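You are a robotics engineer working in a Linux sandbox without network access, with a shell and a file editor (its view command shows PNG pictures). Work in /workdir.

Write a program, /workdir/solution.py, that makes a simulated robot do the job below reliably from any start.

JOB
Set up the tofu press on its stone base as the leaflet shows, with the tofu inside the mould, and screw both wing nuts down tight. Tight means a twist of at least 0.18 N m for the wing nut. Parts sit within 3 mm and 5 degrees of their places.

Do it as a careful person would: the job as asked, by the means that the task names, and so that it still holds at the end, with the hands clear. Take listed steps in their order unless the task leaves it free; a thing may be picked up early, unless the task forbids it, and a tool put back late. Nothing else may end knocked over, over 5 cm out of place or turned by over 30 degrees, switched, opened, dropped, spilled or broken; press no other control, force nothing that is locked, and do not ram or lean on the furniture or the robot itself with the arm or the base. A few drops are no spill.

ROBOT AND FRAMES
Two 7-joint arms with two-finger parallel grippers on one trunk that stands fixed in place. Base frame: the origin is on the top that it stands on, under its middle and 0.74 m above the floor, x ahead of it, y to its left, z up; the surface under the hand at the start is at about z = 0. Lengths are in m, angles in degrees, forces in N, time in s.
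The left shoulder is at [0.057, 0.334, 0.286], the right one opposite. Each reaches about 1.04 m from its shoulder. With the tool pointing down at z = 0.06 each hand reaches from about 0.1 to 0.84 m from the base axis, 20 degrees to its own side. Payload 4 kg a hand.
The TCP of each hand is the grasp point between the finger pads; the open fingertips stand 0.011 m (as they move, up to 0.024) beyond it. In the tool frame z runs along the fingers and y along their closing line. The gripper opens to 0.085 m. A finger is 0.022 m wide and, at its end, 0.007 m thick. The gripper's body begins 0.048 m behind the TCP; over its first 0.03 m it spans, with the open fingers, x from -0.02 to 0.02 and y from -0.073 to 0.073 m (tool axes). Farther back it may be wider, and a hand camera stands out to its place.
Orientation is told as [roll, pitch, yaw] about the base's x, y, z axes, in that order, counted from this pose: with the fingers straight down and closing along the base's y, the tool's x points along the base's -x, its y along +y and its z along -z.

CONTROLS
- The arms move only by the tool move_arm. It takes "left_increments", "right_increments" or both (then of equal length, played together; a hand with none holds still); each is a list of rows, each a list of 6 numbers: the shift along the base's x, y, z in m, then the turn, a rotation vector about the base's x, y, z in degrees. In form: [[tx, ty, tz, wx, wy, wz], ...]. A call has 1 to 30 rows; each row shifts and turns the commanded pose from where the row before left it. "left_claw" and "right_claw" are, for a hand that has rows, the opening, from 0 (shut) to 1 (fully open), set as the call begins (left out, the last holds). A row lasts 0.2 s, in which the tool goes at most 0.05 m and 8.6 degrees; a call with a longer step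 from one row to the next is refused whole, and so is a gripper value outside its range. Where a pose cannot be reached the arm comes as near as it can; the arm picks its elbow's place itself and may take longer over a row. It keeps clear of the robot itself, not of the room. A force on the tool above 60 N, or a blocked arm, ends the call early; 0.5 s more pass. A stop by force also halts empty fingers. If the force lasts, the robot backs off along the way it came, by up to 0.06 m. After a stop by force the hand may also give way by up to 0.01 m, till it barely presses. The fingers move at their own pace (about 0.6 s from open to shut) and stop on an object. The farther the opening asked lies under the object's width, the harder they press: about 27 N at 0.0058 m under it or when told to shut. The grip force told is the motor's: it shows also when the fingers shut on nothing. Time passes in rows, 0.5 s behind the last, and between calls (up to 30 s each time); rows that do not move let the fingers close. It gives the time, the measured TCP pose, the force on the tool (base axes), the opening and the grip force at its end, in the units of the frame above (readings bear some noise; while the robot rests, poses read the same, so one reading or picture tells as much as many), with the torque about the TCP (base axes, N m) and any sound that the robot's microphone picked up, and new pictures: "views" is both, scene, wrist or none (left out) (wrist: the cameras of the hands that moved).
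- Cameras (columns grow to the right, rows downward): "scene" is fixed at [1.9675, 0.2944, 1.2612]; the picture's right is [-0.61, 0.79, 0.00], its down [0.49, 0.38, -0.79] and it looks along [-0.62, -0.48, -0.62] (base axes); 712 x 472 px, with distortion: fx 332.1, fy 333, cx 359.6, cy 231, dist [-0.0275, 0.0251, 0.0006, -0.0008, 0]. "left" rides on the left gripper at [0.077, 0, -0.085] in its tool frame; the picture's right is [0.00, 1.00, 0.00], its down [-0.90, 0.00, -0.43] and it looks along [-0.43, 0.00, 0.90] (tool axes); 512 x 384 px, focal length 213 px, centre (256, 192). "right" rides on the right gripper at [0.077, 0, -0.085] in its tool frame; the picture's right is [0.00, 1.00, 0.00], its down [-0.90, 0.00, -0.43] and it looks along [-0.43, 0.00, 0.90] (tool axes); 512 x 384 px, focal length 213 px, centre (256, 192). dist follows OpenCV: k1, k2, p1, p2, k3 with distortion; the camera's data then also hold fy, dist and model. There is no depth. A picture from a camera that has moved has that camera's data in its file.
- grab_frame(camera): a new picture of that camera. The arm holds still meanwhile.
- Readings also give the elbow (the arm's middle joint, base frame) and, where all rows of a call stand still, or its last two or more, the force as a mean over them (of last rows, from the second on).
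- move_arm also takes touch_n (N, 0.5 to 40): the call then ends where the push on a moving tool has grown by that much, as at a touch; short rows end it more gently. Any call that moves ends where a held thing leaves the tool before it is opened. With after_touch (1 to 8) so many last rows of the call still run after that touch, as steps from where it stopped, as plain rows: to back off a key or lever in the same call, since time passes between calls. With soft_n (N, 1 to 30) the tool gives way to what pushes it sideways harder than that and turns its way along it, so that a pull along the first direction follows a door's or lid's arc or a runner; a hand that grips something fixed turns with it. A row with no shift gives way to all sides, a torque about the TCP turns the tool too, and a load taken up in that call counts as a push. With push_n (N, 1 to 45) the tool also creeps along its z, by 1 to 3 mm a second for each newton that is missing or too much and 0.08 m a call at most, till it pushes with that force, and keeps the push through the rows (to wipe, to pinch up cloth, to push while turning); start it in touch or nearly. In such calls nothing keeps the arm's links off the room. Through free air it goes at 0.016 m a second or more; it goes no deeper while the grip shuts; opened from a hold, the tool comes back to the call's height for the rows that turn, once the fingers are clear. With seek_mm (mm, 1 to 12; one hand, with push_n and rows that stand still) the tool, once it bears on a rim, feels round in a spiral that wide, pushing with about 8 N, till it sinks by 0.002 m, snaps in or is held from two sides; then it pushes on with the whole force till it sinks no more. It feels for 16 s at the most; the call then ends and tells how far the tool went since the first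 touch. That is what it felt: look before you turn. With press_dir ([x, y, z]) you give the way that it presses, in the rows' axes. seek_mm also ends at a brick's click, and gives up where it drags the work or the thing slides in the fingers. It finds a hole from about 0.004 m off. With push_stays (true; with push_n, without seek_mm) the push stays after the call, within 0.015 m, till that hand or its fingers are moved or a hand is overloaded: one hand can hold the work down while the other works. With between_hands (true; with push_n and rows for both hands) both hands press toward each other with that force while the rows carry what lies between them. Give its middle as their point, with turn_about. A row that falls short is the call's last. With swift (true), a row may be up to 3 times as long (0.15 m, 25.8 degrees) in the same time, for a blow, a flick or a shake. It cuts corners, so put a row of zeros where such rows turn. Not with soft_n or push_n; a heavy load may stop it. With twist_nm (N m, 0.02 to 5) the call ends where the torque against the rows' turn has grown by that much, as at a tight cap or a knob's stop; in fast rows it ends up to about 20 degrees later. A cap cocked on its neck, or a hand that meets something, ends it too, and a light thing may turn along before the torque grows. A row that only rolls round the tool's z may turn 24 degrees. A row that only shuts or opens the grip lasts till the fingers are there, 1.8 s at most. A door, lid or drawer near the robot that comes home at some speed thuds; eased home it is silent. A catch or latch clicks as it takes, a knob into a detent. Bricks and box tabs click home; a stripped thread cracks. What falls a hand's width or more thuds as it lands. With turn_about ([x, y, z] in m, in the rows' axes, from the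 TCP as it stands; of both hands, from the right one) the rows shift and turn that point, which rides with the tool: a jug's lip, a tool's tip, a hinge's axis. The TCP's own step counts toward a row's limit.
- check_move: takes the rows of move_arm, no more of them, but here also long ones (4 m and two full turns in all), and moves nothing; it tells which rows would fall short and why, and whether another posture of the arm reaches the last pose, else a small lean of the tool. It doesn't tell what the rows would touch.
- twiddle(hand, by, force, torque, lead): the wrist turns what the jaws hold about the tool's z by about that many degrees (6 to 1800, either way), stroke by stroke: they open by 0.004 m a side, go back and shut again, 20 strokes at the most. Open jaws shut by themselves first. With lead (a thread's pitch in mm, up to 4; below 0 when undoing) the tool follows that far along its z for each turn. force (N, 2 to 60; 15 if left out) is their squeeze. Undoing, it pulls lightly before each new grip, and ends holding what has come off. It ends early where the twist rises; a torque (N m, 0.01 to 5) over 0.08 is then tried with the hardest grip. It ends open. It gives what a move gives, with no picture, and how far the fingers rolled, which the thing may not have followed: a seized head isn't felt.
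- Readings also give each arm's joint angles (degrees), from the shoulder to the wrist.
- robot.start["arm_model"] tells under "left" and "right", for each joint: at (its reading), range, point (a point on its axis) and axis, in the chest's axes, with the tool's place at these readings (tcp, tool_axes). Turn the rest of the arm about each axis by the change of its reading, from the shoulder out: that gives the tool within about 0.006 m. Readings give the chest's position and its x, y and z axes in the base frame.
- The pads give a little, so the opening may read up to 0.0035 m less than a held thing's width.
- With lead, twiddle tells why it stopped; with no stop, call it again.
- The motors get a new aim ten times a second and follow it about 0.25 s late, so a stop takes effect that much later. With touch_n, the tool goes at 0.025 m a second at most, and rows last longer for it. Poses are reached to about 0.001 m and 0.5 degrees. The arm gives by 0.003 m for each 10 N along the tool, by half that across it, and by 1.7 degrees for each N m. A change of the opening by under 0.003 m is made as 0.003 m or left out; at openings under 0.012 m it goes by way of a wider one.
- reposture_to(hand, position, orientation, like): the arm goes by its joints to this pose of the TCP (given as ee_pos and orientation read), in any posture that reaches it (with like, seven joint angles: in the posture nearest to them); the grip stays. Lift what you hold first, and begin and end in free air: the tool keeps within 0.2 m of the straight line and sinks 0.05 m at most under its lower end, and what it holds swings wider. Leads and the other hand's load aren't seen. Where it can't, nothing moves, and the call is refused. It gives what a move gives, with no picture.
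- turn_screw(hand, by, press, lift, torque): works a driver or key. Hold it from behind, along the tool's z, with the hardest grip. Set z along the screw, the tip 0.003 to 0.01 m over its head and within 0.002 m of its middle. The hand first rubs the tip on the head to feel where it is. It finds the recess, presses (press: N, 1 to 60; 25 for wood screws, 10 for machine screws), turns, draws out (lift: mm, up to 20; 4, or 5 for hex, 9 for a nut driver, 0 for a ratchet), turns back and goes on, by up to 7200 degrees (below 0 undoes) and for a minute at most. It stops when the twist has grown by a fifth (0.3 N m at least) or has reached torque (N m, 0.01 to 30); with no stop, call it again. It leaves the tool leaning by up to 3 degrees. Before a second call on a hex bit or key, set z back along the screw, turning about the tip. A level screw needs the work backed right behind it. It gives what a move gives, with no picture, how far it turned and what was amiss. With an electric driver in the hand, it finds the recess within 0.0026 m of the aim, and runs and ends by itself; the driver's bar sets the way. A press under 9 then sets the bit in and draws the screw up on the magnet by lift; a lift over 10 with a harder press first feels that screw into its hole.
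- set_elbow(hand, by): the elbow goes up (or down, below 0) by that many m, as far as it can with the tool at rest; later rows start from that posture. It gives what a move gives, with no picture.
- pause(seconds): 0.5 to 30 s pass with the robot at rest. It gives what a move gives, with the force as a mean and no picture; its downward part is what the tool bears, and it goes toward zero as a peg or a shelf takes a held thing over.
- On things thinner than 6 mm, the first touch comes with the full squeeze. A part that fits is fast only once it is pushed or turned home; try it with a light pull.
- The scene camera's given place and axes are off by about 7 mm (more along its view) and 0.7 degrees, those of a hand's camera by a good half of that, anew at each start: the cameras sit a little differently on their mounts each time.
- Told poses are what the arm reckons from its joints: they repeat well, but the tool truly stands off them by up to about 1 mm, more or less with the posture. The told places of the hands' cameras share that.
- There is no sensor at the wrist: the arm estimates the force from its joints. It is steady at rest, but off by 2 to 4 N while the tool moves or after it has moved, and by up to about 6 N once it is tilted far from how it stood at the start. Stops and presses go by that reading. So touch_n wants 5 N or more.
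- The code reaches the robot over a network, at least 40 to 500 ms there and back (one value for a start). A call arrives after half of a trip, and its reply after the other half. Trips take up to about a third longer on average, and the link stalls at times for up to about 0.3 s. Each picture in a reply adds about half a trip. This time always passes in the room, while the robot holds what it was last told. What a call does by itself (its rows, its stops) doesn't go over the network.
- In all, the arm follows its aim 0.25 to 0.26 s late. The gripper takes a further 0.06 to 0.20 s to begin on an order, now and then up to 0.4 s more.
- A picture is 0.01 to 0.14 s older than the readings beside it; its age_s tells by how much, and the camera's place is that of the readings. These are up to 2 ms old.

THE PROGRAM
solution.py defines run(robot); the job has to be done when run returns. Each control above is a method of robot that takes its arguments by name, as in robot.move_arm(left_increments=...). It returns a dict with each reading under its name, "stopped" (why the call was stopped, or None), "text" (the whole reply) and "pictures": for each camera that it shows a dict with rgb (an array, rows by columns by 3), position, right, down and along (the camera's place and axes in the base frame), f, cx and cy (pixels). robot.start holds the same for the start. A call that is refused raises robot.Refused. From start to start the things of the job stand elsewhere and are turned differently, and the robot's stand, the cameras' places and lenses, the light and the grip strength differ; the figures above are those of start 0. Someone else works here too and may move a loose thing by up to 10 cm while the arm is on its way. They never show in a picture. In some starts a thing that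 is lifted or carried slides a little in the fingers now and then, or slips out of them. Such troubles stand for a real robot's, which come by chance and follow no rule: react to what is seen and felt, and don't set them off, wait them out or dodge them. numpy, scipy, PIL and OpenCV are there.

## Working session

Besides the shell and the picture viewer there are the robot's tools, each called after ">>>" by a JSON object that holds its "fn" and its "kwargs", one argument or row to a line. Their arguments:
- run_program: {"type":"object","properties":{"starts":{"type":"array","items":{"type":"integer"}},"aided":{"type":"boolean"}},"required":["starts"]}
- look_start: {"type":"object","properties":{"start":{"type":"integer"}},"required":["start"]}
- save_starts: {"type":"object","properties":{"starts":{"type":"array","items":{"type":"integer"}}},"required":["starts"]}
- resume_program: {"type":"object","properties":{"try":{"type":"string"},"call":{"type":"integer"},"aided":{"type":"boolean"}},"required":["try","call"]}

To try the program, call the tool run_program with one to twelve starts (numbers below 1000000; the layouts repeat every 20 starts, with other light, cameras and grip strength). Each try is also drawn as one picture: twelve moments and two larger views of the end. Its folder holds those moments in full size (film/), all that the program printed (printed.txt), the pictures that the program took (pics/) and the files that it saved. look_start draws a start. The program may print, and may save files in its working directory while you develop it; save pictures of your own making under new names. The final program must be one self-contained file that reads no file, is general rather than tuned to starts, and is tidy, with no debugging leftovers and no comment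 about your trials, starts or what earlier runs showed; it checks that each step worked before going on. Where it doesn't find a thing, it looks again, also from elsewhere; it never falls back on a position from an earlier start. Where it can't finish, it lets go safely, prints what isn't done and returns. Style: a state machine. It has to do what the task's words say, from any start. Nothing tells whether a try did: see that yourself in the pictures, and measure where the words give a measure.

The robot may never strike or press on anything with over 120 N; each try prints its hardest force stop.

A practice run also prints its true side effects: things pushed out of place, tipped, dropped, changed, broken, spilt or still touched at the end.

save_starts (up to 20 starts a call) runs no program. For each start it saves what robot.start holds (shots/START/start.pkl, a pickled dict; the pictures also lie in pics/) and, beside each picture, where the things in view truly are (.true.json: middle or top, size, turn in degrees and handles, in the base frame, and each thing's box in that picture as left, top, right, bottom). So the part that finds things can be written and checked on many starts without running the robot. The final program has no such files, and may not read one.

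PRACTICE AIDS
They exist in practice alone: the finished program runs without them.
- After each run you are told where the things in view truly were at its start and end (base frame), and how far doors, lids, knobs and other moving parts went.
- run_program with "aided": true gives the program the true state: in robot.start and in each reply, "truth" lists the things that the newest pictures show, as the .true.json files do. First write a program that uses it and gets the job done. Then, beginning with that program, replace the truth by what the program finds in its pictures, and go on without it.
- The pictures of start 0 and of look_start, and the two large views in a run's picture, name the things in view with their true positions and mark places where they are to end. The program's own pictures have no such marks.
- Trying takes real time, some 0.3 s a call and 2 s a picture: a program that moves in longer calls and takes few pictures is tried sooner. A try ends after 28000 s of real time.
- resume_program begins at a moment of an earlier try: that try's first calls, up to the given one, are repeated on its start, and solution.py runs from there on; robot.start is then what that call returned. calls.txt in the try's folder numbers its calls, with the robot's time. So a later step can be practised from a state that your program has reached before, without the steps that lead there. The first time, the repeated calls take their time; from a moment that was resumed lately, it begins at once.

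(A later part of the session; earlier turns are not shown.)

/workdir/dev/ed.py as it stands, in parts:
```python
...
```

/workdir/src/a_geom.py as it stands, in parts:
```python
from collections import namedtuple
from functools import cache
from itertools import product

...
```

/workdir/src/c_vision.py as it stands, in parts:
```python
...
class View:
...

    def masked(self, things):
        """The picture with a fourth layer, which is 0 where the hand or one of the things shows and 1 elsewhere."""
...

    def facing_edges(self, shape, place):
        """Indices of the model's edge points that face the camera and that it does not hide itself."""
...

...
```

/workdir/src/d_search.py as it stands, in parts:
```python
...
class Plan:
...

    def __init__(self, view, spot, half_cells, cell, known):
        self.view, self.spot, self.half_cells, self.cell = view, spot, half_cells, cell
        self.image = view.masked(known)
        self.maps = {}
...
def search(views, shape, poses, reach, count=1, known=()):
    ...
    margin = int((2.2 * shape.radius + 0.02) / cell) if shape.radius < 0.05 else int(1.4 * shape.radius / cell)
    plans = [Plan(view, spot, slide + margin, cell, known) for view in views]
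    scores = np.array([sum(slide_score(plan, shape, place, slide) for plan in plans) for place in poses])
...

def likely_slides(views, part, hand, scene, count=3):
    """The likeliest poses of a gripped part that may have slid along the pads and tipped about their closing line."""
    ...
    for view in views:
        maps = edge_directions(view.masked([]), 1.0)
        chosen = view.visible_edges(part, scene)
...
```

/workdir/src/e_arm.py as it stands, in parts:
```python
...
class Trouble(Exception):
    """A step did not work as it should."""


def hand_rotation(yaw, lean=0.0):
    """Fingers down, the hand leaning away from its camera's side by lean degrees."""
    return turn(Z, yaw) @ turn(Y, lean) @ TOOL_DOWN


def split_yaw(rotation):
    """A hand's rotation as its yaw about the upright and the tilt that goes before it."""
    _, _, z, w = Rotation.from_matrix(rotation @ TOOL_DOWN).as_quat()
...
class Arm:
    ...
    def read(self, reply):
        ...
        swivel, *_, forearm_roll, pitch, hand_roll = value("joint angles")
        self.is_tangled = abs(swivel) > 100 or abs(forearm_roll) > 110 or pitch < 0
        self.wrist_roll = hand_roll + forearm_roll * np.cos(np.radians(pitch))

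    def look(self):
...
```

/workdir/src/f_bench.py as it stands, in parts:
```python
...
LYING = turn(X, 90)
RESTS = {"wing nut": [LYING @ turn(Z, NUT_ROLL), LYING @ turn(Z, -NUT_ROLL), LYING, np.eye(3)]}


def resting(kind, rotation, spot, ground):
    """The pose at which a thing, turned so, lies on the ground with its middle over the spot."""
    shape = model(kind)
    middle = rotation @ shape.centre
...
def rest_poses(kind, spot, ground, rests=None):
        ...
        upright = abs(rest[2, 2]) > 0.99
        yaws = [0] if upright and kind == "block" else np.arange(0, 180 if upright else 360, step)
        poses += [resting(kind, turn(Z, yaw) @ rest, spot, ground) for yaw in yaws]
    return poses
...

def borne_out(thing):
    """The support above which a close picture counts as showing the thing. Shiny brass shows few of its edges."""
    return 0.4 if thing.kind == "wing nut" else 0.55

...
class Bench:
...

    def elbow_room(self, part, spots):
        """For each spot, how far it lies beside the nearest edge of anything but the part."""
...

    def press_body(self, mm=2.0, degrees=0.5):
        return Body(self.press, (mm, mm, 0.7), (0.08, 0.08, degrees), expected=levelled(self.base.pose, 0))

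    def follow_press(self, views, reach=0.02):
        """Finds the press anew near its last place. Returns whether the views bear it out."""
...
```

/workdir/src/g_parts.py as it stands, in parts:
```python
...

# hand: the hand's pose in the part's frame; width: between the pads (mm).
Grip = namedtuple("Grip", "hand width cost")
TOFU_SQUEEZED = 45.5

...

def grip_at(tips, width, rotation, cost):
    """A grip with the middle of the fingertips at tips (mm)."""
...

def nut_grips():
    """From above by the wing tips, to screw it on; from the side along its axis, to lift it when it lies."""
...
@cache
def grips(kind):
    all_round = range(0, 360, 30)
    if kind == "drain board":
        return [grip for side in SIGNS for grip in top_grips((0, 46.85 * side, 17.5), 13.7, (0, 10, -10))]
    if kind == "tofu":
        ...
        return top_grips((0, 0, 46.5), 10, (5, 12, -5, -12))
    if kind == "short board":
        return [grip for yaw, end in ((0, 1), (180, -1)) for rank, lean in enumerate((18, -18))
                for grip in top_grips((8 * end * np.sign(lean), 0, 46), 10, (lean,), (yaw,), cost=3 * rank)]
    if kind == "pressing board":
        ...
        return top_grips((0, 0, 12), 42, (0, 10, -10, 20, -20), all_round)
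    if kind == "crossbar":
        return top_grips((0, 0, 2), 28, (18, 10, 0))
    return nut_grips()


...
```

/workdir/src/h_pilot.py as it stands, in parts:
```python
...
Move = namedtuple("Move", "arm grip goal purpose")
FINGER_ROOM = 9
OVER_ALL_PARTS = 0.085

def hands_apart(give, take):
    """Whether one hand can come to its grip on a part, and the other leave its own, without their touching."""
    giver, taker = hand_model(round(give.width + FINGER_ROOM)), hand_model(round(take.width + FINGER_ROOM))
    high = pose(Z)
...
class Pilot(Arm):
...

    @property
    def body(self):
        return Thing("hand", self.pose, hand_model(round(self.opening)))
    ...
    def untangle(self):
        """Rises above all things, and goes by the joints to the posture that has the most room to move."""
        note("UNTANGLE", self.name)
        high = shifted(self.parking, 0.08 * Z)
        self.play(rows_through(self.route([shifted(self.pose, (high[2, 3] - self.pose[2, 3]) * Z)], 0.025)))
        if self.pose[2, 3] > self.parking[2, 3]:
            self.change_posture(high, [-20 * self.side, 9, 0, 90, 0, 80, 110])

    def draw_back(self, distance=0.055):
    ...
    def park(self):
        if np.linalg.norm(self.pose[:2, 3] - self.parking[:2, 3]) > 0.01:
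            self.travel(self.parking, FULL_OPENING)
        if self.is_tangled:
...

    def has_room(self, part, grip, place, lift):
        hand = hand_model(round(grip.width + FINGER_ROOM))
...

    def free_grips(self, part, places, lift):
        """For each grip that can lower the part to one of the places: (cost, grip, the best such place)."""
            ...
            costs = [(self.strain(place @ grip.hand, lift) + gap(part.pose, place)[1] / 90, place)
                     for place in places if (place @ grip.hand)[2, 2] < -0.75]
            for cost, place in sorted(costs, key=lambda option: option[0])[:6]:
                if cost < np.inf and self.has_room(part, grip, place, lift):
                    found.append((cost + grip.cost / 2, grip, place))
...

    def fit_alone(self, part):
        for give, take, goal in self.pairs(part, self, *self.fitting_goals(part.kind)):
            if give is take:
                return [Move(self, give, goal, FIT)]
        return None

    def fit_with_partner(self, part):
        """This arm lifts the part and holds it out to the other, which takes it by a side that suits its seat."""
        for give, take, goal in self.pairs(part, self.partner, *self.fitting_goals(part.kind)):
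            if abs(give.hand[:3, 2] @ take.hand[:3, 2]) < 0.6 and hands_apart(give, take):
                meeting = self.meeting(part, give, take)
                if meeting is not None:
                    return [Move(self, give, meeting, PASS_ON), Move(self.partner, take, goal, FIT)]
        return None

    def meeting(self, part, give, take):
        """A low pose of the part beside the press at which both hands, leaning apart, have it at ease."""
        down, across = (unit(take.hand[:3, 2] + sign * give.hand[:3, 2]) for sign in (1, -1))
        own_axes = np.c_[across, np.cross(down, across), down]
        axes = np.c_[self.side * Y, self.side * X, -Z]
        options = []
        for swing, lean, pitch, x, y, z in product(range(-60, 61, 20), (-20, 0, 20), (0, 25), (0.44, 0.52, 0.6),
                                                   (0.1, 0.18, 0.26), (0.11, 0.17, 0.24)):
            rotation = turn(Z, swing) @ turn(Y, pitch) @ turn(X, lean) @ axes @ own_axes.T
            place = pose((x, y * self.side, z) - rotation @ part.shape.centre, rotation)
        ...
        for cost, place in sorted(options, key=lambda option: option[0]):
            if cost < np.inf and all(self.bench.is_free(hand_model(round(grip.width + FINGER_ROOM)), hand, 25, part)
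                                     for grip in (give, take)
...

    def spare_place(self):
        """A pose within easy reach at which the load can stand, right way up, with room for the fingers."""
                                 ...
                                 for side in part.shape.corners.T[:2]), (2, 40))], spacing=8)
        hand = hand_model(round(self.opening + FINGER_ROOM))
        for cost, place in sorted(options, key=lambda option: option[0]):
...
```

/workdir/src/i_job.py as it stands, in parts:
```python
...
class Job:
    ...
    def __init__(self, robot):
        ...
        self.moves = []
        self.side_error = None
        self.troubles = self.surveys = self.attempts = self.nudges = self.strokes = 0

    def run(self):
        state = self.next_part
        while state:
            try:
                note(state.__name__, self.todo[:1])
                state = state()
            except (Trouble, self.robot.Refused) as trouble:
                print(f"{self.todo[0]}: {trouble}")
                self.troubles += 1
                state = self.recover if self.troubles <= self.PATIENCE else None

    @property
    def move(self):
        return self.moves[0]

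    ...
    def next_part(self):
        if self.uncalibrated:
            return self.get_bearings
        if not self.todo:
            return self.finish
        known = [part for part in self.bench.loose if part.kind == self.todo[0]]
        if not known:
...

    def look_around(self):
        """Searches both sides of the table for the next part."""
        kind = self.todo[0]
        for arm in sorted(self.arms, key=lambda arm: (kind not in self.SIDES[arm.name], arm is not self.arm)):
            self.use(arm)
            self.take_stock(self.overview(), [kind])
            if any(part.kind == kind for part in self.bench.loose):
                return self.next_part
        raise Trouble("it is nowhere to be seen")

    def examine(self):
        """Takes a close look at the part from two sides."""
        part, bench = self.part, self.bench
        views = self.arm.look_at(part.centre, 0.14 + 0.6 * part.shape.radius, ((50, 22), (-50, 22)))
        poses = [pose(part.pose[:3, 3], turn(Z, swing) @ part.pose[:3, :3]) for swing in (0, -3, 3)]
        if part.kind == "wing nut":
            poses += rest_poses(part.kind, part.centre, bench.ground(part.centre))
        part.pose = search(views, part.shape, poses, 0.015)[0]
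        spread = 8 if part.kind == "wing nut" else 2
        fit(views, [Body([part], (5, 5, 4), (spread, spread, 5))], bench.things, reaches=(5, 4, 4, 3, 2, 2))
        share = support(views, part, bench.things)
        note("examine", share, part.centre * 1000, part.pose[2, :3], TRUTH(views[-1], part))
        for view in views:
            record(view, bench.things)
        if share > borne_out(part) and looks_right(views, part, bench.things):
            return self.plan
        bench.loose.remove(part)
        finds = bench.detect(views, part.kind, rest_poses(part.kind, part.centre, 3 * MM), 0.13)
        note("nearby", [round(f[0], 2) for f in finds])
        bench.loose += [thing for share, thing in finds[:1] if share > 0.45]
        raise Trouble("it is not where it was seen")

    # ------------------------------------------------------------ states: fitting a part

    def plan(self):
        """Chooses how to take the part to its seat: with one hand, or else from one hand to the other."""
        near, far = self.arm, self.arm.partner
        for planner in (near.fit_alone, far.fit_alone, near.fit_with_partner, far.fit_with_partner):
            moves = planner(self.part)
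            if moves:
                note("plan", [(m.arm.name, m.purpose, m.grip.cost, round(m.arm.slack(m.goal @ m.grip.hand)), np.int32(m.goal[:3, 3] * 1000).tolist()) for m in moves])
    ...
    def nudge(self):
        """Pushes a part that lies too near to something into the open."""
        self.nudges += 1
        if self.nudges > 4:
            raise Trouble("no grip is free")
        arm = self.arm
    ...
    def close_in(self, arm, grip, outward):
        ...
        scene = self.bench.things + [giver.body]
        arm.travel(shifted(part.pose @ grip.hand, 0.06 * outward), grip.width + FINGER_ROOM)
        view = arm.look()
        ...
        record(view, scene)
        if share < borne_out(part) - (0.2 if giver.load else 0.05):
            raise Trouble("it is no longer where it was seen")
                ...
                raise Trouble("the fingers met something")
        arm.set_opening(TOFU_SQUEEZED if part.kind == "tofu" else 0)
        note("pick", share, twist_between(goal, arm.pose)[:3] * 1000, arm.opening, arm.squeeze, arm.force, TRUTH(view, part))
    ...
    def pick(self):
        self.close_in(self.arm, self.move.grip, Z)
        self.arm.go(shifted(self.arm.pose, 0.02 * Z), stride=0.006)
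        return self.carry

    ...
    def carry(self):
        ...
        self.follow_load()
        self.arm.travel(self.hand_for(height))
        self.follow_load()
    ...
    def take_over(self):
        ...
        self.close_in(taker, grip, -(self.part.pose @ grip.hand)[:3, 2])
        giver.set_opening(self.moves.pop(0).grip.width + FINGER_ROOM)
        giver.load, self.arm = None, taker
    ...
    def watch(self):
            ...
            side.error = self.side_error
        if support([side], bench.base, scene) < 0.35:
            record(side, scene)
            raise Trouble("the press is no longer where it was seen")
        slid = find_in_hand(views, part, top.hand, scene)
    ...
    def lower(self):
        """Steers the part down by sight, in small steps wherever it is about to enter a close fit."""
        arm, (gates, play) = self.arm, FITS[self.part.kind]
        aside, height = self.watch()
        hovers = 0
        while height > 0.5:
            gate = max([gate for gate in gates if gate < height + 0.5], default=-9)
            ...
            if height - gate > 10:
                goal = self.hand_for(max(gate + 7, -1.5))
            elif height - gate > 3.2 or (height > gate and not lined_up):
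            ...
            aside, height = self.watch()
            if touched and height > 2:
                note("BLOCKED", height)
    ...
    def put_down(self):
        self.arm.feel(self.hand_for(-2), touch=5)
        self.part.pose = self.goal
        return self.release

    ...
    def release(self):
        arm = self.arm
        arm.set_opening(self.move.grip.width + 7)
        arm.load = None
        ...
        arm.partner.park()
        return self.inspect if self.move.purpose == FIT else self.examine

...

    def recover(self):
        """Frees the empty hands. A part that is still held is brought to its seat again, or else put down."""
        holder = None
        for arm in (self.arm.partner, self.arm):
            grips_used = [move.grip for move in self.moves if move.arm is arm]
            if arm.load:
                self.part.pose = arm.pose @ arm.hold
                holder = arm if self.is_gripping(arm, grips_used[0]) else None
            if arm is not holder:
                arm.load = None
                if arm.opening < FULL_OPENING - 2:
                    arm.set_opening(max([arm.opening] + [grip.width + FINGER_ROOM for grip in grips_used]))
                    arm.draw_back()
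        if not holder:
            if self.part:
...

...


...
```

```bash
cd /workdir && python - <<'EOF'
exec(open('dev/ed.py').read())
G='src/g_parts.py'
sub(G,'''# hand: the hand's pose in the part's frame; width: between the pads (mm).
Grip = namedtuple("Grip", "hand width cost")
''','''# hand: the hand's pose in the part's frame; width: between the pads (mm); opening: with which they come and go;
# stop: how far above its seat the part is let go, where the fingers reach below it.
Grip = namedtuple("Grip", "hand width opening cost stop")
''')
between(G,'def grip_at','def nut_grips','''def top_grips(tips, width, leans, yaws=(0, 180), frame=np.eye(3), cost=0, room=9, stop=0):
    """Grips from above (in a turned frame), best lean first, whose lowest corner is as deep as tips (mm)."""
    found = []
    for (rank, lean), yaw in product(enumerate(leans), yaws):
        rotation = frame @ hand_rotation(yaw, lean)
        middle = tips + frame[:, 2] * 11 * np.sin(np.radians(abs(lean))) - rotation[:, 2] * finger_reach(width)
        found.append(Grip(pose(middle * MM, rotation), width, round(width + room), cost + rank, stop))
    return found


''')
sub(G,'''top_grips((0, 46.85 * side, 17.5), 13.7, (0, 10, -10))]''','''top_grips((0, 46.85 * side, 12.5), 13.7, (0, 10, -10), room=6)]''')
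sub(G,'''        return top_grips((0, 0, 2), 28, (18, 10, 0))''','''        return top_grips((0, 0, -4), 28, (10, 0), stop=4.5) + top_grips((0, 0, 1.5), 28, (0, 10), cost=4)''')
sub(G,'''    if kind == "short board":
        return [grip for yaw, end in ((0, 1), (180, -1)) for rank, lean in enumerate((18, -18))
                for grip in top_grips((8 * end * np.sign(lean), 0, 46), 10, (lean,), (yaw,), cost=3 * rank)]''','''    if kind == "short board":
        return top_grips((0, 0, 46), 10, (5, 12, -5, -12, 18, -18))''')
P='src/h_pilot.py'
sub(P,'FINGER_ROOM = 9\n','')
sub(P,'hand_model(round(give.width + FINGER_ROOM)), hand_model(round(take.width + FINGER_ROOM))','hand_model(give.opening), hand_model(take.opening)')
between(P,'    def has_room','    def free_grips','''    def has_room(self, part, grip, place, lift, stop):
        return all(self.bench.is_free(hand_model(grip.opening), shifted(place @ grip.hand, rise * MM * Z), 0.8, part)
                   for rise in np.linspace(stop, lift, 4))

''')
sub(P,'self.has_room(part, grip, place, lift)','self.has_room(part, grip, place, lift, 0 if place is part.pose else grip.stop)')
sub(P,'hand_model(round(grip.width + FINGER_ROOM)), hand, 25','hand_model(grip.opening), hand, 25')
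sub(P,'hand = hand_model(round(self.opening + FINGER_ROOM))','hand = hand_model(round(self.opening) + 9)')
J='src/i_job.py'
sub(J,'0.06 * outward), grip.width + FINGER_ROOM)','0.06 * outward), grip.opening)')
sub(J,'self.moves.pop(0).grip.width + FINGER_ROOM','self.moves.pop(0).grip.opening')
sub(J,'[grip.width + FINGER_ROOM for grip','[grip.opening for grip')
sub(J,'arm.set_opening(self.move.grip.width + 7)','arm.set_opening(min(self.move.grip.opening, self.move.grip.width + 7))')
sub(J,'''        arm, (gates, play) = self.arm, FITS[self.part.kind]
        aside, height = self.watch()
        hovers = 0
        while height > 0.5:''','''        arm, (gates, play), stop = self.arm, FITS[self.part.kind], self.move.grip.stop
        aside, height = self.watch()
        hovers = 0
        while height > stop + 0.5:''')
sub(J,'max(gate + 7, -1.5))','max(gate + 7, stop - 1.5))')
sub(J,'if touched and height > 2:','if touched and height > stop + 2:')
sub(J,'support([side], bench.base, scene) < 0.35','max(support([side], thing, scene) for thing in (bench.base, bench.press[-1])) < 0.35')
sub('src/e_arm.py','''        self.is_tangled = abs(swivel) > 100 or abs(forearm_roll) > 110 or pitch < 0
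''','''        self.is_tangled = abs(swivel) > 100 or abs(forearm_roll) > 110 or pitch < 0
        self.joints = value("joint angles")  #DBG
''')
sub(P,'note("UNTANGLE", self.name)','note("UNTANGLE", self.name, self.joints)')
EOF
python - <<'EOF'
import pickle,numpy as np
P,R=pickle.load(open('/workdir/runs/027_start11/log.pkl','rb'))
for n in sorted(P):
    if 740<n<790 or 20<n<35: print(n,np.int32(P[n][3]['left_joint angles']),np.int32(P[n][3]['right_joint angles']))
EOF
grep -a "check:" runs/027_start11/notes.txt | awk '{print int($1/20)*20,$3}' | uniq -c | tr '\n' ';'
./build.sh dbg; python dev/res.py 027_start7 527
```

```text
23 [ 96 -26  93 100  26  79  82] [ 23  50 -21  45  -3  90 104]
26 [ 96 -26  93 100  26  79  82] [33 40 -9 60 -3 74 61]
31 [141 -38  95  83  31  93 101] [-14   8   8  98  -1  73 112]
34 [153 -24 110  88  18  77  46] [-14   8   8  98  -1  73 112]
742 [ -2  22  -1 138  -8  16  64] [-10   8  12  98  -1  73 113]
745 [ 37  25  35 139 -36  20 -14] [-10   8  12  98  -1  73 113]
748 [ 17  32  37 120 -34  57  -1] [-10   8  12  98  -1  73 113]
753 [ 13  41  31 122 -41  49   5] [-10   8  12  98  -1  73 113]
762 [-64  57 -37 124 127 -39  67] [ 40  49 -11  59 -15  60  69]
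767 [-64  57 -37 124 127 -39  67] [ 41  54 -11  59 -15  56  69]
784 [  1   5  13 122 -55  68 -59] [ 64  31  32  87 -17  66 -44]
785 [  1   5  13 122 -55  68 -59] [ 64  31  32  87 -17  66 -44]
787 [  1   4  13 122 -55  68 -59] [ 63  32  31  87 -18  65 -42]
788 [  1   4  13 122 -55  68 -59] [ 63  32  31  87 -18  65 -42]
     16 40 left;     20 60 left;     20 80 left;     20 100 left;      2 120 left;      2 740 left;/workdir/runs/027_start7 527 ['crossbar', 'wing nut', 'wing nut']
```

>>> {"fn": "resume_program", "kwargs": {
  "try": "027_start7",
  "call": 527,
  "aided": true
}}

```text
start 7: the program ran to its end; ended at 1943 s after 486 calls; force stops 0; side effects: none; picture: runs/028_start7/film.png
truly, at the start (base frame, m): stone press base middle [0.515, 0.017, 0.076], turned -36.0 degrees; drain board middle [0.618, -0.279, 0.019], turned 94.0 degrees; block of tofu middle [0.509, -0.336, 0.023], turned 94.0 degrees; pressing board middle [0.428, -0.342, 0.024], turned 94.0 degrees; round pressure block middle [0.515, -0.207, 0.023], turned 121.0 degrees; press crossbar middle [0.525, 0.4, 0.02], turned -180.0 degrees; long mould board middle [0.54, 0.28, 0.035], turned 90.0 degrees; short mould board middle [0.64, 0.28, 0.035], turned 90.0 degrees; long mould board middle [0.49, 0.28, 0.035], turned 90.0 degrees; short mould board middle [0.59, 0.28, 0.035], turned 90.0 degrees; wing nut middle [0.39, -0.189, 0.014], turned 100.0 degrees; wing nut middle [0.436, 0.211, 0.014], turned -141.0 degrees; tofu press leaflet middle [0.248, -0.018, 0.133], turned 91.0 degrees; mould board tray middle [0.525, 0.315, 0.009], turned 90.0 degrees; tofu tray middle [0.538, -0.284, 0.007], turned 94.0 degrees
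truly, at the end (base frame, m): stone press base middle [0.515, 0.017, 0.076], turned -36.0 degrees; drain board middle [0.516, 0.017, 0.036], turned 144.0 degrees; pressing board middle [0.516, 0.017, 0.093], turned 144.0 degrees; round pressure block middle [0.516, 0.016, 0.102], turned 136.0 degrees; press crossbar middle [0.515, 0.016, 0.127], turned 144.0 degrees; long mould board middle [0.496, -0.011, 0.06], turned 145.0 degrees; short mould board middle [0.562, -0.015, 0.06], turned 54.0 degrees; long mould board middle [0.536, 0.044, 0.06], turned 145.0 degrees; short mould board middle [0.472, 0.048, 0.06], turned 54.0 degrees; wing nut middle [0.599, -0.044, 0.146], turned 66.0 degrees; wing nut middle [0.431, 0.077, 0.146], turned -153.0 degrees; patchwork cloth middle [0.321, 0.583, 0.024], its own corners [[0.318, 0.595, 0.006], [0.35, 0.699, 0.006], [0.291, 0.546, 0.031], [0.352, 0.53, 0.014]], 15% lying open; flat bamboo basket middle [0.345, 0.595, 0.018], turned 90.0 degrees; mould board tray middle [0.525, 0.315, 0.009], turned 90.0 degrees; tofu tray middle [0.538, -0.284, 0.007], turned 94.0 degrees
546 crossbar: the left hand did not reach its goal (stopped in row 13 (left hand): the held thing left the tool; the commanded pose is now the measured one)
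554 crossbar: it is not where it was seen
```

```bash
cd /workdir
./n 028_start7 550 1100 "$(cat X)|stroke|check" | awk '!/watch/ || (c++%3==0)' | cut -c1-165
```

```text
 554 examine 0.20 [513.41 300.61 187.35] [0. 0.03 1.] T[9 36 -175]/0
 554 nearby [(0.95), (0.74), (0.73), (0.7)]
 554 PRINT crossbar: it is not where it was seen
 560 examine 0.94 [521.89 337.46 11.04] [0. -0. 1.] T[0 0 1]/0
 560 nudge crossbar
 572 examine 0.77 [540.17 335.29 10.22] [0. 0. 1.] T[-18 2 2]/0
 572 nudge crossbar
 582 examine 0.77 [526.97 336.83 10.44] [0. 0. 1.] T[-5 0 2]/0
 582 nudge crossbar
 594 examine 0.73 [553.41 334.11 10.25] [0. 0. 1.] T[-31 3 2]/0
 594 nudge crossbar
 606 examine 0.95 [516.08 337.34 10.98] [0. -0. 1.] T[0 0 1]/0
 606 plan [('left', 'fit', 4, 54, [514, 17, 120])]
 613 pick 0.91 [-0.01 0.04 0.63] 28.10 43.60 [0. -2.1 1.] T[0 0 1]/0
 620 spot [460 -73 274] [0.37 0.65 -0.66] 3.77
 622 watch [0.85 0.59 0.5 0.68] chg [-0.4 0. 2.3 0.1 0.6 0.] err [0.6 -0.5 54.9 -0.2 0.1 -0.1] F -1 T[1 0 0]/0
 631 watch [0.82 0.84 0.48 0.62] chg [-0. -0. 0.2 0. 0. -0.] err [0.1 0.6 33.8 0.1 -0.1 -0.1] F 0 T[1 0 0]/1
 640 watch [0.82 0.84 0.5 0.62] chg [0. -0. 0.2 -0. -0. -0.] err [0.4 -0.2 33.2 -0.2 0.1 -0.] F -1 T[0 0 1]/0
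 649 watch [0.81 0.85 0.5 0.61] chg [-0. 0. -0. -0. -0. -0.] err [-0.1 -0.1 28.7 0.4 -0.3 0.] F -1 T[1 0 0]/1
 663 INSPECT crossbar 0.83 [-0.16 0.46 -0.15] [0.46 0.11 0.02] T[1 0 1]/0
 669 examine 0.77 [438.15 212.2 13.46] [0.34 0.94 -0.02] T[0 1 1]/90
 669 nudge wing nut
 681 examine 0.79 [420.35 243.17 13.38] [0.34 0.94 -0.01] T[1 1 1]/90
 681 plan [('left', 'pass on', 2, 35, [438, 264, 99]), ('right', 'fit', 0, 46, [430, 77, 141])]
 688 pick 0.71 [0.22 0.11 0.76] 18.90 43.80 [1.6 -2.2 0.9] T[0 1 1]/90
 695 take_over wing nut
 702 pick 0.47 [0.87 -0.36 -0.12] 43.70 43.60 [0.9 -1.9 1.1] T[1 -2 2]/26
 707 UNTANGLE left [6.1 8.9 31.3 99. 175.6 -73.3 -63.8]
 714 spot [411 182 286] [0.13 -0.74 -0.66] 2.33
 719 watch [0.65 0.57 0.33 0.78] chg [0.5 0.1 -0.2 -0.3 1.1 0.2] err [0.1 -0.3 18.1 0.1 0.9 -0.4] F 1 T[0 0 1]/1
 728 watch [0.62 0.55 0.3 0.79] chg [0.1 -0. 0.1 0.1 0.3 0.1] err [-0.1 -0.3 8.8 -0.4 0.8 -0.2] F 1 T[0 -1 1]/1
 731 start_thread wing nut
 822 stop: stopped in row 28 (right hand): the torque grew by the amount asked; the commanded pose is now the measured one
 825 twists [0. 0.52 0.63 0.7]
 826 stop: stopped in row 4 (right hand): the held thing left the tool; the commanded pose is now the measured one
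 836 INSPECT wing nut 0.50 [0.88 -0.08 -1.32] [1.23 -0.52 -1.77] T[1 -1 1]/0
 842 examine 0.61 [389.13 -187.87 13.] [0.3 0.95 -0.03] T[1 -1 1]/90
 842 nudge wing nut
 854 examine 0.64 [418.96 -210.44 13.68] [0.3 0.95 -0.03] T[1 -1 0]/90
 854 plan [('right', 'pass on', 0, 53, [440, -268, 101]), ('left', 'fit', 0, 31, [599, -44, 141])]
 861 pick 0.76 [-0.36 0.63 -0.36] 18.90 43.80 [-2. 0.8 3.] T[2 -1 0]/90
 865 take_over wing nut
 873 pick 0.59 [-0.26 0.15 1.14] 43.70 44.00 [-0.3 1.4 2.3] T[1 -1 1]/43
 883 spot [546 -135 285] [0.37 0.65 -0.66] 2.58
 888 watch [0.62 0.51 0.73 0.67] chg [0.1 0. 0.1 -0.5 0.7 -0.5] err [-0.3 -0. 17.9 -0.2 0.5 0.6] F 0 T[0 0 0]/0
 897 watch [0.65 0.55 0.69 0.64] chg [0.1 0. -0.1 0. 0.2 0.1] err [-0. -0.3 12.4 -0.1 0.2 -0.2] F -1 T[0 0 1]/2
 903 start_thread wing nut
 994 stop: stopped in row 14 (left hand): the torque grew by the amount asked; the commanded pose is now the measured one
1000 twists [0. 0.35 0.45 0.47 0.37 0.6 0.77]
1001 stop: stopped in row 4 (left hand): the held thing left the tool; the commanded pose is now the measured one
1011 INSPECT wing nut 0.55 [-0.63 -0.15 0.36] [-0.83 0.76 -0.46] T[0 1 0]/0
1011 finish []
1013 cpu 35.42
```

View /workdir/runs/028_start7/film.png

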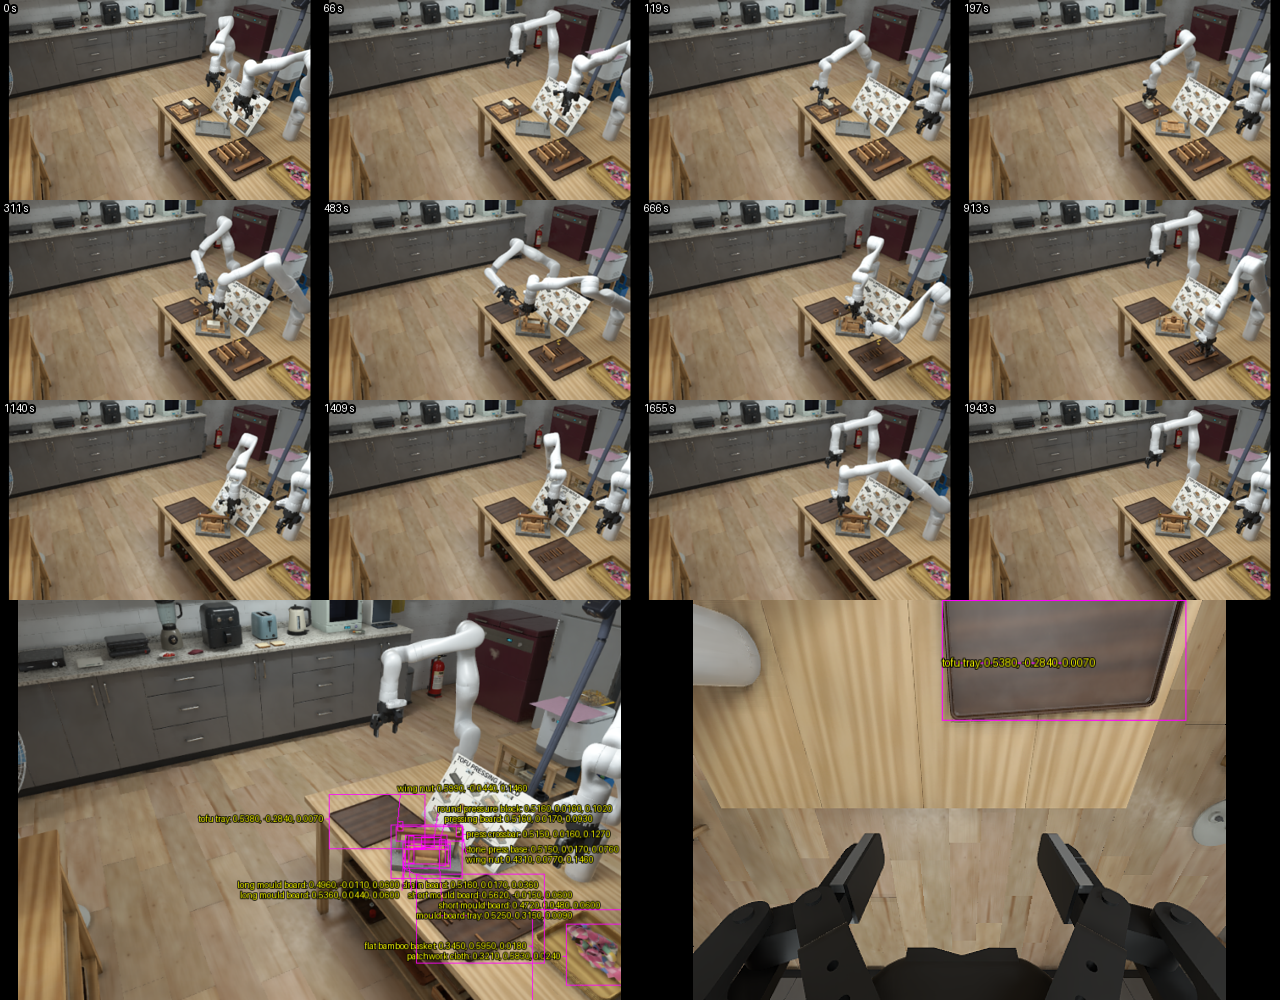

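```bash
cd /workdir && python - <<'EOF'
exec(open('dev/ed.py').read())
V,D,B,G,P,J=['src/'+f+'.py' for f in ('c_vision','d_search','f_bench','g_parts','h_pilot','i_job')]
between(V,'    def masked','    def facing_edges','''    def masked(self, things=(), floor=0.0):
        """The picture with a fourth layer: 0 where the hand shows, or what stands up above floor; 1 elsewhere."""
        mask = np.pad(np.ones(np.array(self.image.shape[:2]) - 2, np.float32), 1)
        pieces = [apply(self.hand, solid.corners) for solid in self.hand_shape.solids[2:]]
        pieces += [apply(thing.pose, solid.corners) for thing in things for solid in thing.shape.solids]
        for corners in pieces:
            pixels, local = self.project(corners)
            if local[:, 2].max() > 0.02 and corners[:, 2].max() > floor + 14 * MM:
                cv2.fillConvexPoly(mask, cv2.convexHull(np.int32(pixels.clip(-9000, 9000))), 0)
        return np.dstack([np.sqrt(self.image + 0.05), cv2.erode(mask, np.ones((4, 4)))])

''')
sub(D,'view.masked([])','view.masked()')
sub(D,'''cell, known):
        self.view, self.spot, self.half_cells, self.cell = view, spot, half_cells, cell
        self.image = view.masked(known)''','''cell, image):
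        self.view, self.spot, self.half_cells, self.cell, self.image = view, spot, half_cells, cell, image''')
sub(D,'''    plans = [Plan(view, spot, slide + margin, cell, known) for view in views]''','''    floor = max(apply(place, shape.corners)[:, 2].min() for place in poses)
    plans = [Plan(view, spot, slide + margin, cell, view.masked(known, floor)) for view in views]''')
sub(D,'def likely_slides','''def settle(views, thing, known):
    """Tips, turns and lifts a roughly placed thing, in ever smaller steps, to where it fits the views best."""
    for share in (1, 0.5, 0.25):
        middle = pose(thing.centre)
        poses = [twisted(middle, share * np.r_[0, 0, 12 * MM * rise, np.radians((13, 13, 4)) * tips])
                 @ inverse(middle) @ thing.pose for rise, *tips in product((0, -1, 1), repeat=4)]
        thing.pose = search(views, thing.shape, poses, 0.02, known=known)[0]


def likely_slides''')

sub(B,'''RESTS = {"wing nut": [LYING @ turn(Z, NUT_ROLL), LYING @ turn(Z, -NUT_ROLL), LYING, np.eye(3)]}
''','''RESTS = {"wing nut": [LYING @ turn(Z, NUT_ROLL), LYING @ turn(Z, -NUT_ROLL), LYING, np.eye(3)]}
# By how much a part may have rolled over in a fall; the parts that are the same upside down.
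ROLLS = {"drain board": (0, 30), "long board": (0, 45, 90, 135, 180), "short board": (0, 45, 90, 135, 180),
         "pressing board": (0, 45, 90, 135, 180), "tofu": (0, 90), "block": (0, 90), "crossbar": (0, 90)}
REVERSIBLE = ("tofu", "block", "crossbar")
''')
sub(B,'''        yaws = [0] if upright and kind == "block" else np.arange(0, 180 if upright else 360, step)
''','''        yaws = [0] if upright and kind == "block" else np.arange(0, 180 if upright or kind in REVERSIBLE else 360, step)
''')
between(B,'    def elbow_room','    def press_body','''    def elbow_room(self, part):
        """A function that tells how far some points stay beside the nearest edge of anything but the part."""
        edges = np.vstack([apply(thing.pose, thing.shape.points) for thing in self.others(part) + self.keep_out])
        tree = cKDTree(edges[:, :2])
        return lambda points: tree.query(points[:, :2])[0].min()

    def detect(self, views, kind, poses, reach, count=4, tumbled=False):
        """Searches the views for a thing not yet known. Returns (support, thing) for the likely finds, best first."""
        finds = []
        for place in search(views, model(kind), poses, reach, count, self.things):
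            thing = Thing(kind, place)
            if tumbled:
                settle(views, thing, self.things)
            tilt = 5 if tumbled else 0.5
            fit(views, [Body([thing], (5, 5, 3), (tilt, tilt, 5))], self.things, view_play=RIGID)
            if looks_right(views, thing, self.things) and not (tumbled and self.is_taken(thing)):
                finds.append((support(views, thing, self.things), thing))
        return sorted(finds, key=lambda find: -find[0])

    def is_taken(self, thing):
        """Whether much of a thing would lie inside other things or under the table."""
        core = apply(thing.pose, thing.shape.core)
        inside = [other.shape.depth(apply(inverse(other.pose), core)) > MM for other in self.others(thing)]
        return np.any(inside + [core[:, 2] < -MM], axis=0).mean() > 0.15

    def find_stray(self, views, kind, spot, reach):
        """Searches around a spot for a part that was moved or fell, however it lies and whatever it lies on."""
        rests = RESTS.get(kind) or [turn(X, roll) for roll in ROLLS[kind]]
        finds = []
        for ground in (0.005, 0.025, 0.05, 0.075, 0.1, 0.125):
            for rest in rests:
                finds += self.detect(views, kind, rest_poses(kind, spot, ground, [rest]), reach, 2, tumbled=True)
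                share, part = max(finds, key=lambda find: find[0], default=(0, None))
                note("   stray", ground, share, part and part.centre * 1000, part and part.pose[2, :3], part and TRUTH(views[-1], part))
            if share > borne_out(Thing(kind)) + 0.2:
                break
        if share > borne_out(Thing(kind)) - 0.05:
            if kind in REVERSIBLE and part.pose[2, 2] < 0:
                middle = pose(part.shape.centre)
                part.pose = part.pose @ middle @ pose(rotation=turn(X, 180)) @ inverse(middle)
            self.loose.append(part)
            return part
        return None

''')
sub(B,'def borne_out(thing):','def borne_out(kind):')
sub(B,'thing.kind == "wing nut" else 0.55','kind == "wing nut" else 0.55')
s=open(B).read().replace('borne_out(Thing(kind))','borne_out(kind)'); open(B,'w').write(s)

sub(G,'''@cache
def grips(kind):
    all_round''','''def side_grips(kind):
    """Grips on a part's box, from all sides and at all places along them, for when it lies awkwardly."""
    shape = model(kind)
    solids = shape.solids[:1] if kind == "pressing board" else shape.solids
    corners = np.vstack([solid.corners for solid in solids]) / MM
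    middle, size = (corners.max(0) + corners.min(0)) / 2, np.ptp(corners, axis=0)
    found = []
    for (across, up), sign in product(permutations(np.eye(3), 2), SIGNS):
        frame = np.c_[np.cross(across, up * sign), across, up * sign]
        length, width, height = size @ np.abs(frame)
        for offset in np.linspace(-1, 1, 1 + 2 * int(length / 32)) * max(length / 2 - 14, 0) * (length >= 32):
            tips = middle + frame @ (offset, 0, max(1.5 - height / 2, height / 2 - (26 if kind == "tofu" else 14)))
            if width < 70:
                found += top_grips(tips, width, (0,), frame=frame, cost=8 + abs(offset) / 8, room=7)
    return found


@cache
def grips(kind):
    if kind == "wing nut":
        return nut_grips()
    if kind == "block":
        frames = [turn(Z, yaw) @ LYING for yaw in range(0, 360, 20)]
        return usual_grips(kind) + [grip for frame in frames
                                    for grip in top_grips(frame @ (0, 0, -8) + 18 * Z, 36, (0,), frame=frame, cost=8)]
    return usual_grips(kind) + side_grips(kind)


def usual_grips(kind):
    all_round''')
sub(G,'''        return [grip for side in SIGNS for grip in top_grips((0, 46.85 * side, 12.5), 13.7, (0, 10, -10), room=6)]''','''        return [grip for side in SIGNS for offset, depth in ((0, 12.5), (0, 18), (25, 12.5), (-25, 12.5))
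                for grip in top_grips((offset, 46.85 * side, depth), 13.7, (0, 10, -10), room=6,
                                      cost=depth - 12.5 + abs(offset) / 4)]''')
sub(G,'''    if kind == "crossbar":
        return top_grips((0, 0, -4), 28, (10, 0), stop=4.5) + top_grips((0, 0, 1.5), 28, (0, 10), cost=4)
    return nut_grips()
''','''    return top_grips((0, 0, -4), 28, (10, 0), stop=4.5)
''')
sub(G,'TOFU_SQUEEZED = 45.5','TOFU_SQUEEZE = 6.5')
sub(G,'''

def top_grips(''','''

def way_out(hand):
    """The steepest direction in which the pads can slide off what is between them."""
    return unit(Z - hand[:3, 1] * hand[2, 1])


def top_grips(''')
sub('src/a_geom.py','import product','import permutations, product')

sub(P,'''        return all(self.bench.is_free(hand_model(grip.opening), shifted(place @ grip.hand, rise * MM * Z), 0.8, part)
''','''        hand = place @ grip.hand
        return all(self.bench.is_free(hand_model(grip.opening), shifted(hand, rise * MM * way_out(hand)), 0.8, part)
''')
sub(P,'(place @ grip.hand)[2, 2] < -0.75]','(place @ grip.hand)[2, 2] < -0.65]')
between(P,'    def fit_alone','    def meeting','''    def fit_alone(self, part):
        for give, take, goal in self.pairs(part, self, *self.fitting_goals(part.kind)):
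            if give is take:
                return [Move(self, give, goal, FIT)]
        return None

    def fit_with_partner(self, part):
        """This arm lifts the part and holds it out to the other, which takes it by a side that suits its seat."""
        for give, take, goal in self.pairs(part, self.partner, *self.fitting_goals(part.kind))[:400]:
            if abs(give.hand[:3, 2] @ take.hand[:3, 2]) < 0.6 and hands_apart(give, take):
                meeting = self.meeting(part, give, take)
                if meeting is not None:
                    return [Move(self, give, meeting, PASS_ON), Move(self.partner, take, goal, FIT)]
        return None

    def move_aside(self, part):
        """Lifts a part by any grip that is free, to put it down where there is room for a better one."""
        for _, grip, _ in sorted(self.free_grips(part, [part.pose], 45), key=lambda option: option[0])[:3]:
            place = self.spare_place(part, grip)
            if place is not None:
                return [Move(self, grip, place, PUT_DOWN)]
        return None

''')
sub(P,'''            if cost < np.inf and all(self.bench.is_free(hand_model(grip.opening), hand, 25, part)
                                     for grip in (give, take)
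                                     for hand in (place @ grip.hand, place @ grip.hand @ pose(-0.06 * Z))):
                return place
''','''            movers = [(hand_model(grip.opening), place @ grip.hand @ pose(-back * Z))
                      for grip in (give, take) for back in (0, 0.06)] + [(part.shape, place)]
            if cost < np.inf and all(self.bench.is_free(*mover, 25, part) for mover in movers):
                return place
''')
between(P,'    def spare_place',None,'''    def spare_place(self, part, grip):
        """A pose within easy reach at which the part can rest on the face that is now lowest, with room round it."""
        upward = part.pose[2, :3]
        face = np.sign(upward) * (np.abs(upward) == np.abs(upward).max())
        rest = Rotation.align_vectors([Z], [part.pose[:3, :3] @ face])[0].as_matrix() @ part.pose[:3, :3]
        room, options = self.bench.elbow_room(part), []
        for x, y, swing in product(np.arange(0.36, 0.66, 0.02), np.arange(0.14, 0.46, 0.02), range(-90, 91, 15)):
            spot = x, y * self.side
            place = resting(part.kind, turn(Z, swing) @ rest, spot, self.bench.ground(spot))
            gap_all_round = min(room(apply(place, part.shape.points[::5])), 0.025)
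            if gap_all_round > 0.006 and np.linalg.norm(part.centre[:2] - spot) > 0.03:
                options.append((self.strain(place @ grip.hand, 60) - 300 * gap_all_round + abs(swing) / 200, place))
        for cost, place in sorted(options, key=lambda option: option[0]):
            if (cost < np.inf and self.bench.is_free(part.shape, shifted(place, 3 * MM * Z), 2, part)
                    and self.has_room(part, grip, place, 45, grip.stop)):
                return place
        return None

    def shove(self, part):
        """Start and end for the shut fingers to push a part some 0.035 m along the ground, to where it has room."""
        points, room, options = apply(part.pose, part.shape.points), self.bench.elbow_room(part), []
        for azimuth, height in product(range(0, 360, 15), (4, 10.5)):
            ahead, left, _ = turn(Z, azimuth).T
            gaps = [room(points + way * ahead) for way in (0.01, 0.02, 0.035)]
            middle = np.r_[part.centre[:2], points[:, 2].min() + (height + finger_reach(0)) * MM]
            yaw = self.easy_yaw(pose(middle))
            rotation = hand_rotation(yaw + wrap(azimuth + 90 - yaw, 180))
            behind = ((points - middle) @ ahead)[np.abs((points - middle) @ left) < 0.013].min()
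            ends = [pose(middle + (behind + way) * ahead, rotation) for way in (-0.018, 0.006, 0.03)]
            if all(self.slack(end) > 8 and self.bench.is_free(hand_model(0), end, 1.5, part) for end in ends):
                options.append((sum(gaps) - height * MM / 10, ends[::2]))
        if not options:
            raise Trouble("no grip is free")
        return max(options, key=lambda option: option[0])[1]
''')
sub(P,'''        if self.pose[2, 3] > self.parking[2, 3]:
            self.change_posture(high, [-20 * self.side, 9, 0, 90, 0, 80, 110])
''','''        for _ in range(4 if self.pose[2, 3] > self.parking[2, 3] else 0):
            with suppress(self.robot.Refused):
                return self.change_posture(high, [-20 * self.side, 9, 0, 90, 0, 80, 110])
''')
sub('src/a_geom.py','from functools','from contextlib import suppress\nfrom functools')
sub('src/e_arm.py','abs(swivel) > 100','abs(swivel) > 75')

between(J,'    def look_around','    # ------------------------------------------------------------ states: fitting','''    def look_around(self):
        """Searches both sides of the table for the next part."""
        kind = self.todo[0]
        for arm in sorted(self.arms, key=lambda arm: (kind not in self.SIDES[arm.name], arm is not self.arm)):
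            self.use(arm)
            views = self.overview()
            self.take_stock(views, [kind])
            if any(part.kind == kind for part in self.bench.loose):
                return self.next_part
            if self.bench.find_stray(views, kind, (0.47, 0.22 * arm.side), 0.28):
                return self.next_part
        raise Trouble("it is nowhere to be seen")

    def look_nearby(self):
        """Searches around the spot where the part last was."""
        spot = self.part.centre * (1, 1, 0)
        self.bench.loose.remove(self.part)
        self.use(self.arms[int(spot[1] > 0)])
        views = self.arm.look_at(spot + 0.02 * Z, 0.32, ((65, 22), (0, 10), (-65, 22)))
        self.part = self.bench.find_stray(views, self.part.kind, spot, 0.14)
        for view in views:
            record(view, self.bench.things)
        return self.next_part

    def examine(self):
        """Takes a close look at the part from two sides."""
        part, bench = self.part, self.bench
        views = self.arm.look_at(part.centre, 0.14 + 0.6 * part.shape.radius, ((50, 22), (-50, 22)))
        poses = [pose(part.pose[:3, 3], turn(Z, swing) @ part.pose[:3, :3]) for swing in (0, -3, 3, -7, 7)]
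        if part.kind == "wing nut":
            poses += rest_poses(part.kind, part.centre, bench.ground(part.centre))
        before, part.pose = part.pose, search(views, part.shape, poses, 0.035, known=bench.others(part))[0]
        spread = 8 if part.kind == "wing nut" else 2
        fit(views, [Body([part], (5, 5, 4), (spread, spread, 5))], bench.things, reaches=(5, 4, 4, 3, 2, 2))
        share = support(views, part, bench.things)
        note("examine", share, part.centre * 1000, part.pose[2, :3], TRUTH(views[-1], part))
        for view in views:
            record(view, bench.things)
        if share > borne_out(part.kind) and looks_right(views, part, bench.things):
            return self.plan
        part.pose = before
        raise Lost("it is not where it was seen")

''')
sub(J,'borne_out(part) - (0.2','borne_out(part.kind) - (0.2')
sub(J,'''        for planner in (near.fit_alone, far.fit_alone, near.fit_with_partner, far.fit_with_partner):
''','''        planners = [near.fit_alone, far.fit_alone, near.fit_with_partner, far.fit_with_partner]
        for planner in planners + [near.move_aside] * (self.shifts < 4):
''')
sub(J,'''        self.nudges += 1
        if self.nudges > 4:
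''','''        self.shifts += 1
        if self.shifts > 6:
''')
s=open(J).read().replace('self.nudges','self.shifts'); open(J,'w').write(s)
sub(J,'TOFU_SQUEEZED if part.kind','grip.width - TOFU_SQUEEZE if part.kind')
sub(J,'''        self.close_in(self.arm, self.move.grip, Z)
        self.arm.go(shifted(self.arm.pose, 0.02 * Z), stride=0.006)
''','''        outward = way_out(self.part.pose @ self.move.grip.hand)
        self.close_in(self.arm, self.move.grip, outward)
        self.arm.go(shifted(self.arm.pose, 0.02 * outward), stride=0.006)
''')
sub(J,'''        self.arm.feel(self.hand_for(-2), touch=5)
        self.part.pose = self.goal
''','''        self.shifts += 1
        self.arm.feel(self.hand_for(-2), touch=5)
        self.part.pose = self.arm.pose @ self.arm.hold
''')
sub(J,'return self.inspect if self.move.purpose == FIT else self.examine','return self.inspect if self.move.purpose == FIT else self.next_part')
sub(J,'''        self.shifts = 0
''','''        self.part, self.moves = None, []
        self.troubles = self.shifts = 0
''')
sub(J,'raise Trouble("the press is no longer where it was seen")','raise Displaced("the press is no longer where it was seen")')
sub('src/e_arm.py','''    """A step did not work as it should."""
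''','''    """A step did not work as it should."""


class Lost(Trouble):
    """The part has to be searched for."""


class Displaced(Trouble):
    """The press has to be searched for."""
''')
between(J,'    def run(self)','    @property\n    def move','''    def run(self):
        state = self.next_part
        while state:
            try:
                note(state.__name__, self.todo[:1])
                state = state()
            except (Trouble, self.robot.Refused) as trouble:
                print(f"{self.todo[0] if self.todo else 'end'}: {trouble}")
                self.troubles += 1
                self.trouble = trouble
                state = self.recover if self.troubles <= self.PATIENCE + 4 else None
        print(f"Not done: {', '.join(self.todo)}." if self.todo else "The press is set up and both nuts are tight.")

''')
sub(J,'        self.side_error = None\n        self.troubles','        self.side_error = self.trouble = None\n        self.troubles')
sub(J,'''        if self.uncalibrated:
            return self.get_bearings
        if not self.todo:
            return self.finish
''','''        if not self.todo or self.troubles > self.PATIENCE:
            return self.finish
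        if self.uncalibrated:
            return self.get_bearings
''')
between(J,'    def recover','    def finish','''    def recover(self):
        """Frees the empty hands, and chooses how to go on."""
        lost = isinstance(self.trouble, Lost)
        for arm in (self.arm.partner, self.arm):
            used = [move.grip for move in self.moves if move.arm is arm]
            if arm.load:
                self.part.pose = arm.pose @ arm.hold
                if not self.is_gripping(arm, used[0]):
                    arm.load, lost = None, True
                    self.part.shape = model(self.part.kind)
            if not arm.load and arm.opening < FULL_OPENING - 2:
                arm.set_opening(max([arm.opening] + [grip.opening for grip in used]))
                arm.draw_back()
        if self.arm.load:
            return self.start_over
        return self.look_nearby if lost and self.troubles <= self.PATIENCE else self.next_part

    def start_over(self):
        """With the part still in the hand: brings it to its goal once more, or else puts it down."""
        arm = self.arm
        arm.partner.park()
        arm.go(shifted(arm.pose, 0.02 * Z), stride=0.005)
        if isinstance(self.trouble, Displaced):
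            self.find_press()
        self.attempts += 3
        if self.attempts > 5 or self.troubles > self.PATIENCE:
            self.follow_load()
            place = arm.spare_place(self.part, self.move.grip)
            if place is None or self.troubles > self.PATIENCE + 2:
                place = shifted(self.part.pose, -apply(self.part.pose, self.part.shape.corners)[:, 2].min() * Z)
            self.moves = [self.move._replace(goal=inverse(self.bench.base.pose) @ place, purpose=PUT_DOWN)]
        return self.carry

    def find_press(self):
        self.arm.travel(self.arm.parking)
        views = self.arm.partner.look_at(self.bench.base.centre, 0.33, ((50, 20), (-50, 20)))
        self.arm.partner.park()
        if not self.bench.follow_press(views):
            raise Displaced("the press was not found")

''')
between(B,'    def follow_press',None,'''    def follow_press(self, views):
        """Finds the press anew near its last place. Returns whether the views bear it out."""
        poses = [levelled(self.base.pose, 0) @ flat_pose(0, 0, 0, swing) for swing in np.arange(-90, 90, 1.5)]
        before = self.base.pose
        self.press_body().move(twist_between(before, search(views, self.base.shape, poses, 0.13)[0]))
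        fit(views, [self.press_body(5, 3)], self.things, reaches=(5, 4, 3, 3, 2, 2))
        if support(views, self.base, self.things) > 0.5:
            return True
        self.press_body().move(twist_between(self.base.pose, before))
        return False
''')
sub(J,'self.arm.travel(self.hand_for(height))','self.arm.travel(self.hand_for(height))') 
sub(P,'self.travel(self.parking, FULL_OPENING)','self.travel(self.parking, FULL_OPENING)')
EOF
cat > dev/drop.py <<'EOF'

# development only: lets each listed part fall once, somewhere on its way, to practise the recovery
_DROPS = set(DROP_KINDS); _rng = np.random.default_rng(DROP_SEED)
_go = Arm.go
def _go_drop(self, *waypoints, opening=None, stride=0.035, swing=7.0):
    load = getattr(self, 'load', None)
    if load and len(waypoints) > 1 and load.kind in _DROPS:
        _DROPS.discard(load.kind)
        rows = rows_through(self.route(waypoints, stride, swing)); k = _rng.integers(2, max(3, min(len(rows) - 4, 16)))
        self.play(rows[:k]); self.play(rows[k:k + 2], self.opening + 14); self.set_opening(0)
        note('DROPPED', load.kind, k, len(rows), self.pose[:3, 3] * 1000)
        raise Trouble('dropped on purpose')
    return _go(self, *waypoints, opening=opening, stride=stride, swing=swing)
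Arm.go = _go_drop
EOF
cat > d <<'EOF'
#!/bin/bash
# ./d SEED 'kind','kind' : dbg build that drops those parts once
cd /workdir; (echo; echo "DROP_SEED=$1; DROP_KINDS=[$2]"; cat dev/drop.py) > /tmp/drop_.py; ./build.sh dbg /tmp/drop_.py
EOF
chmod +x d; sed -i 's/PRINT|SOUND|Error/PRINT|SOUND|DROPPED|Error/' s; ./d 1 "'long board','short board','block','pressing board'"; python dev/res.py 027_start7 145
```

```text
/workdir/runs/027_start7 145 ['long board', 'long board', 'short board', 'short board', 'pressing board', 'block', 'crossbar', 'wing nut', 'wing nut']
```

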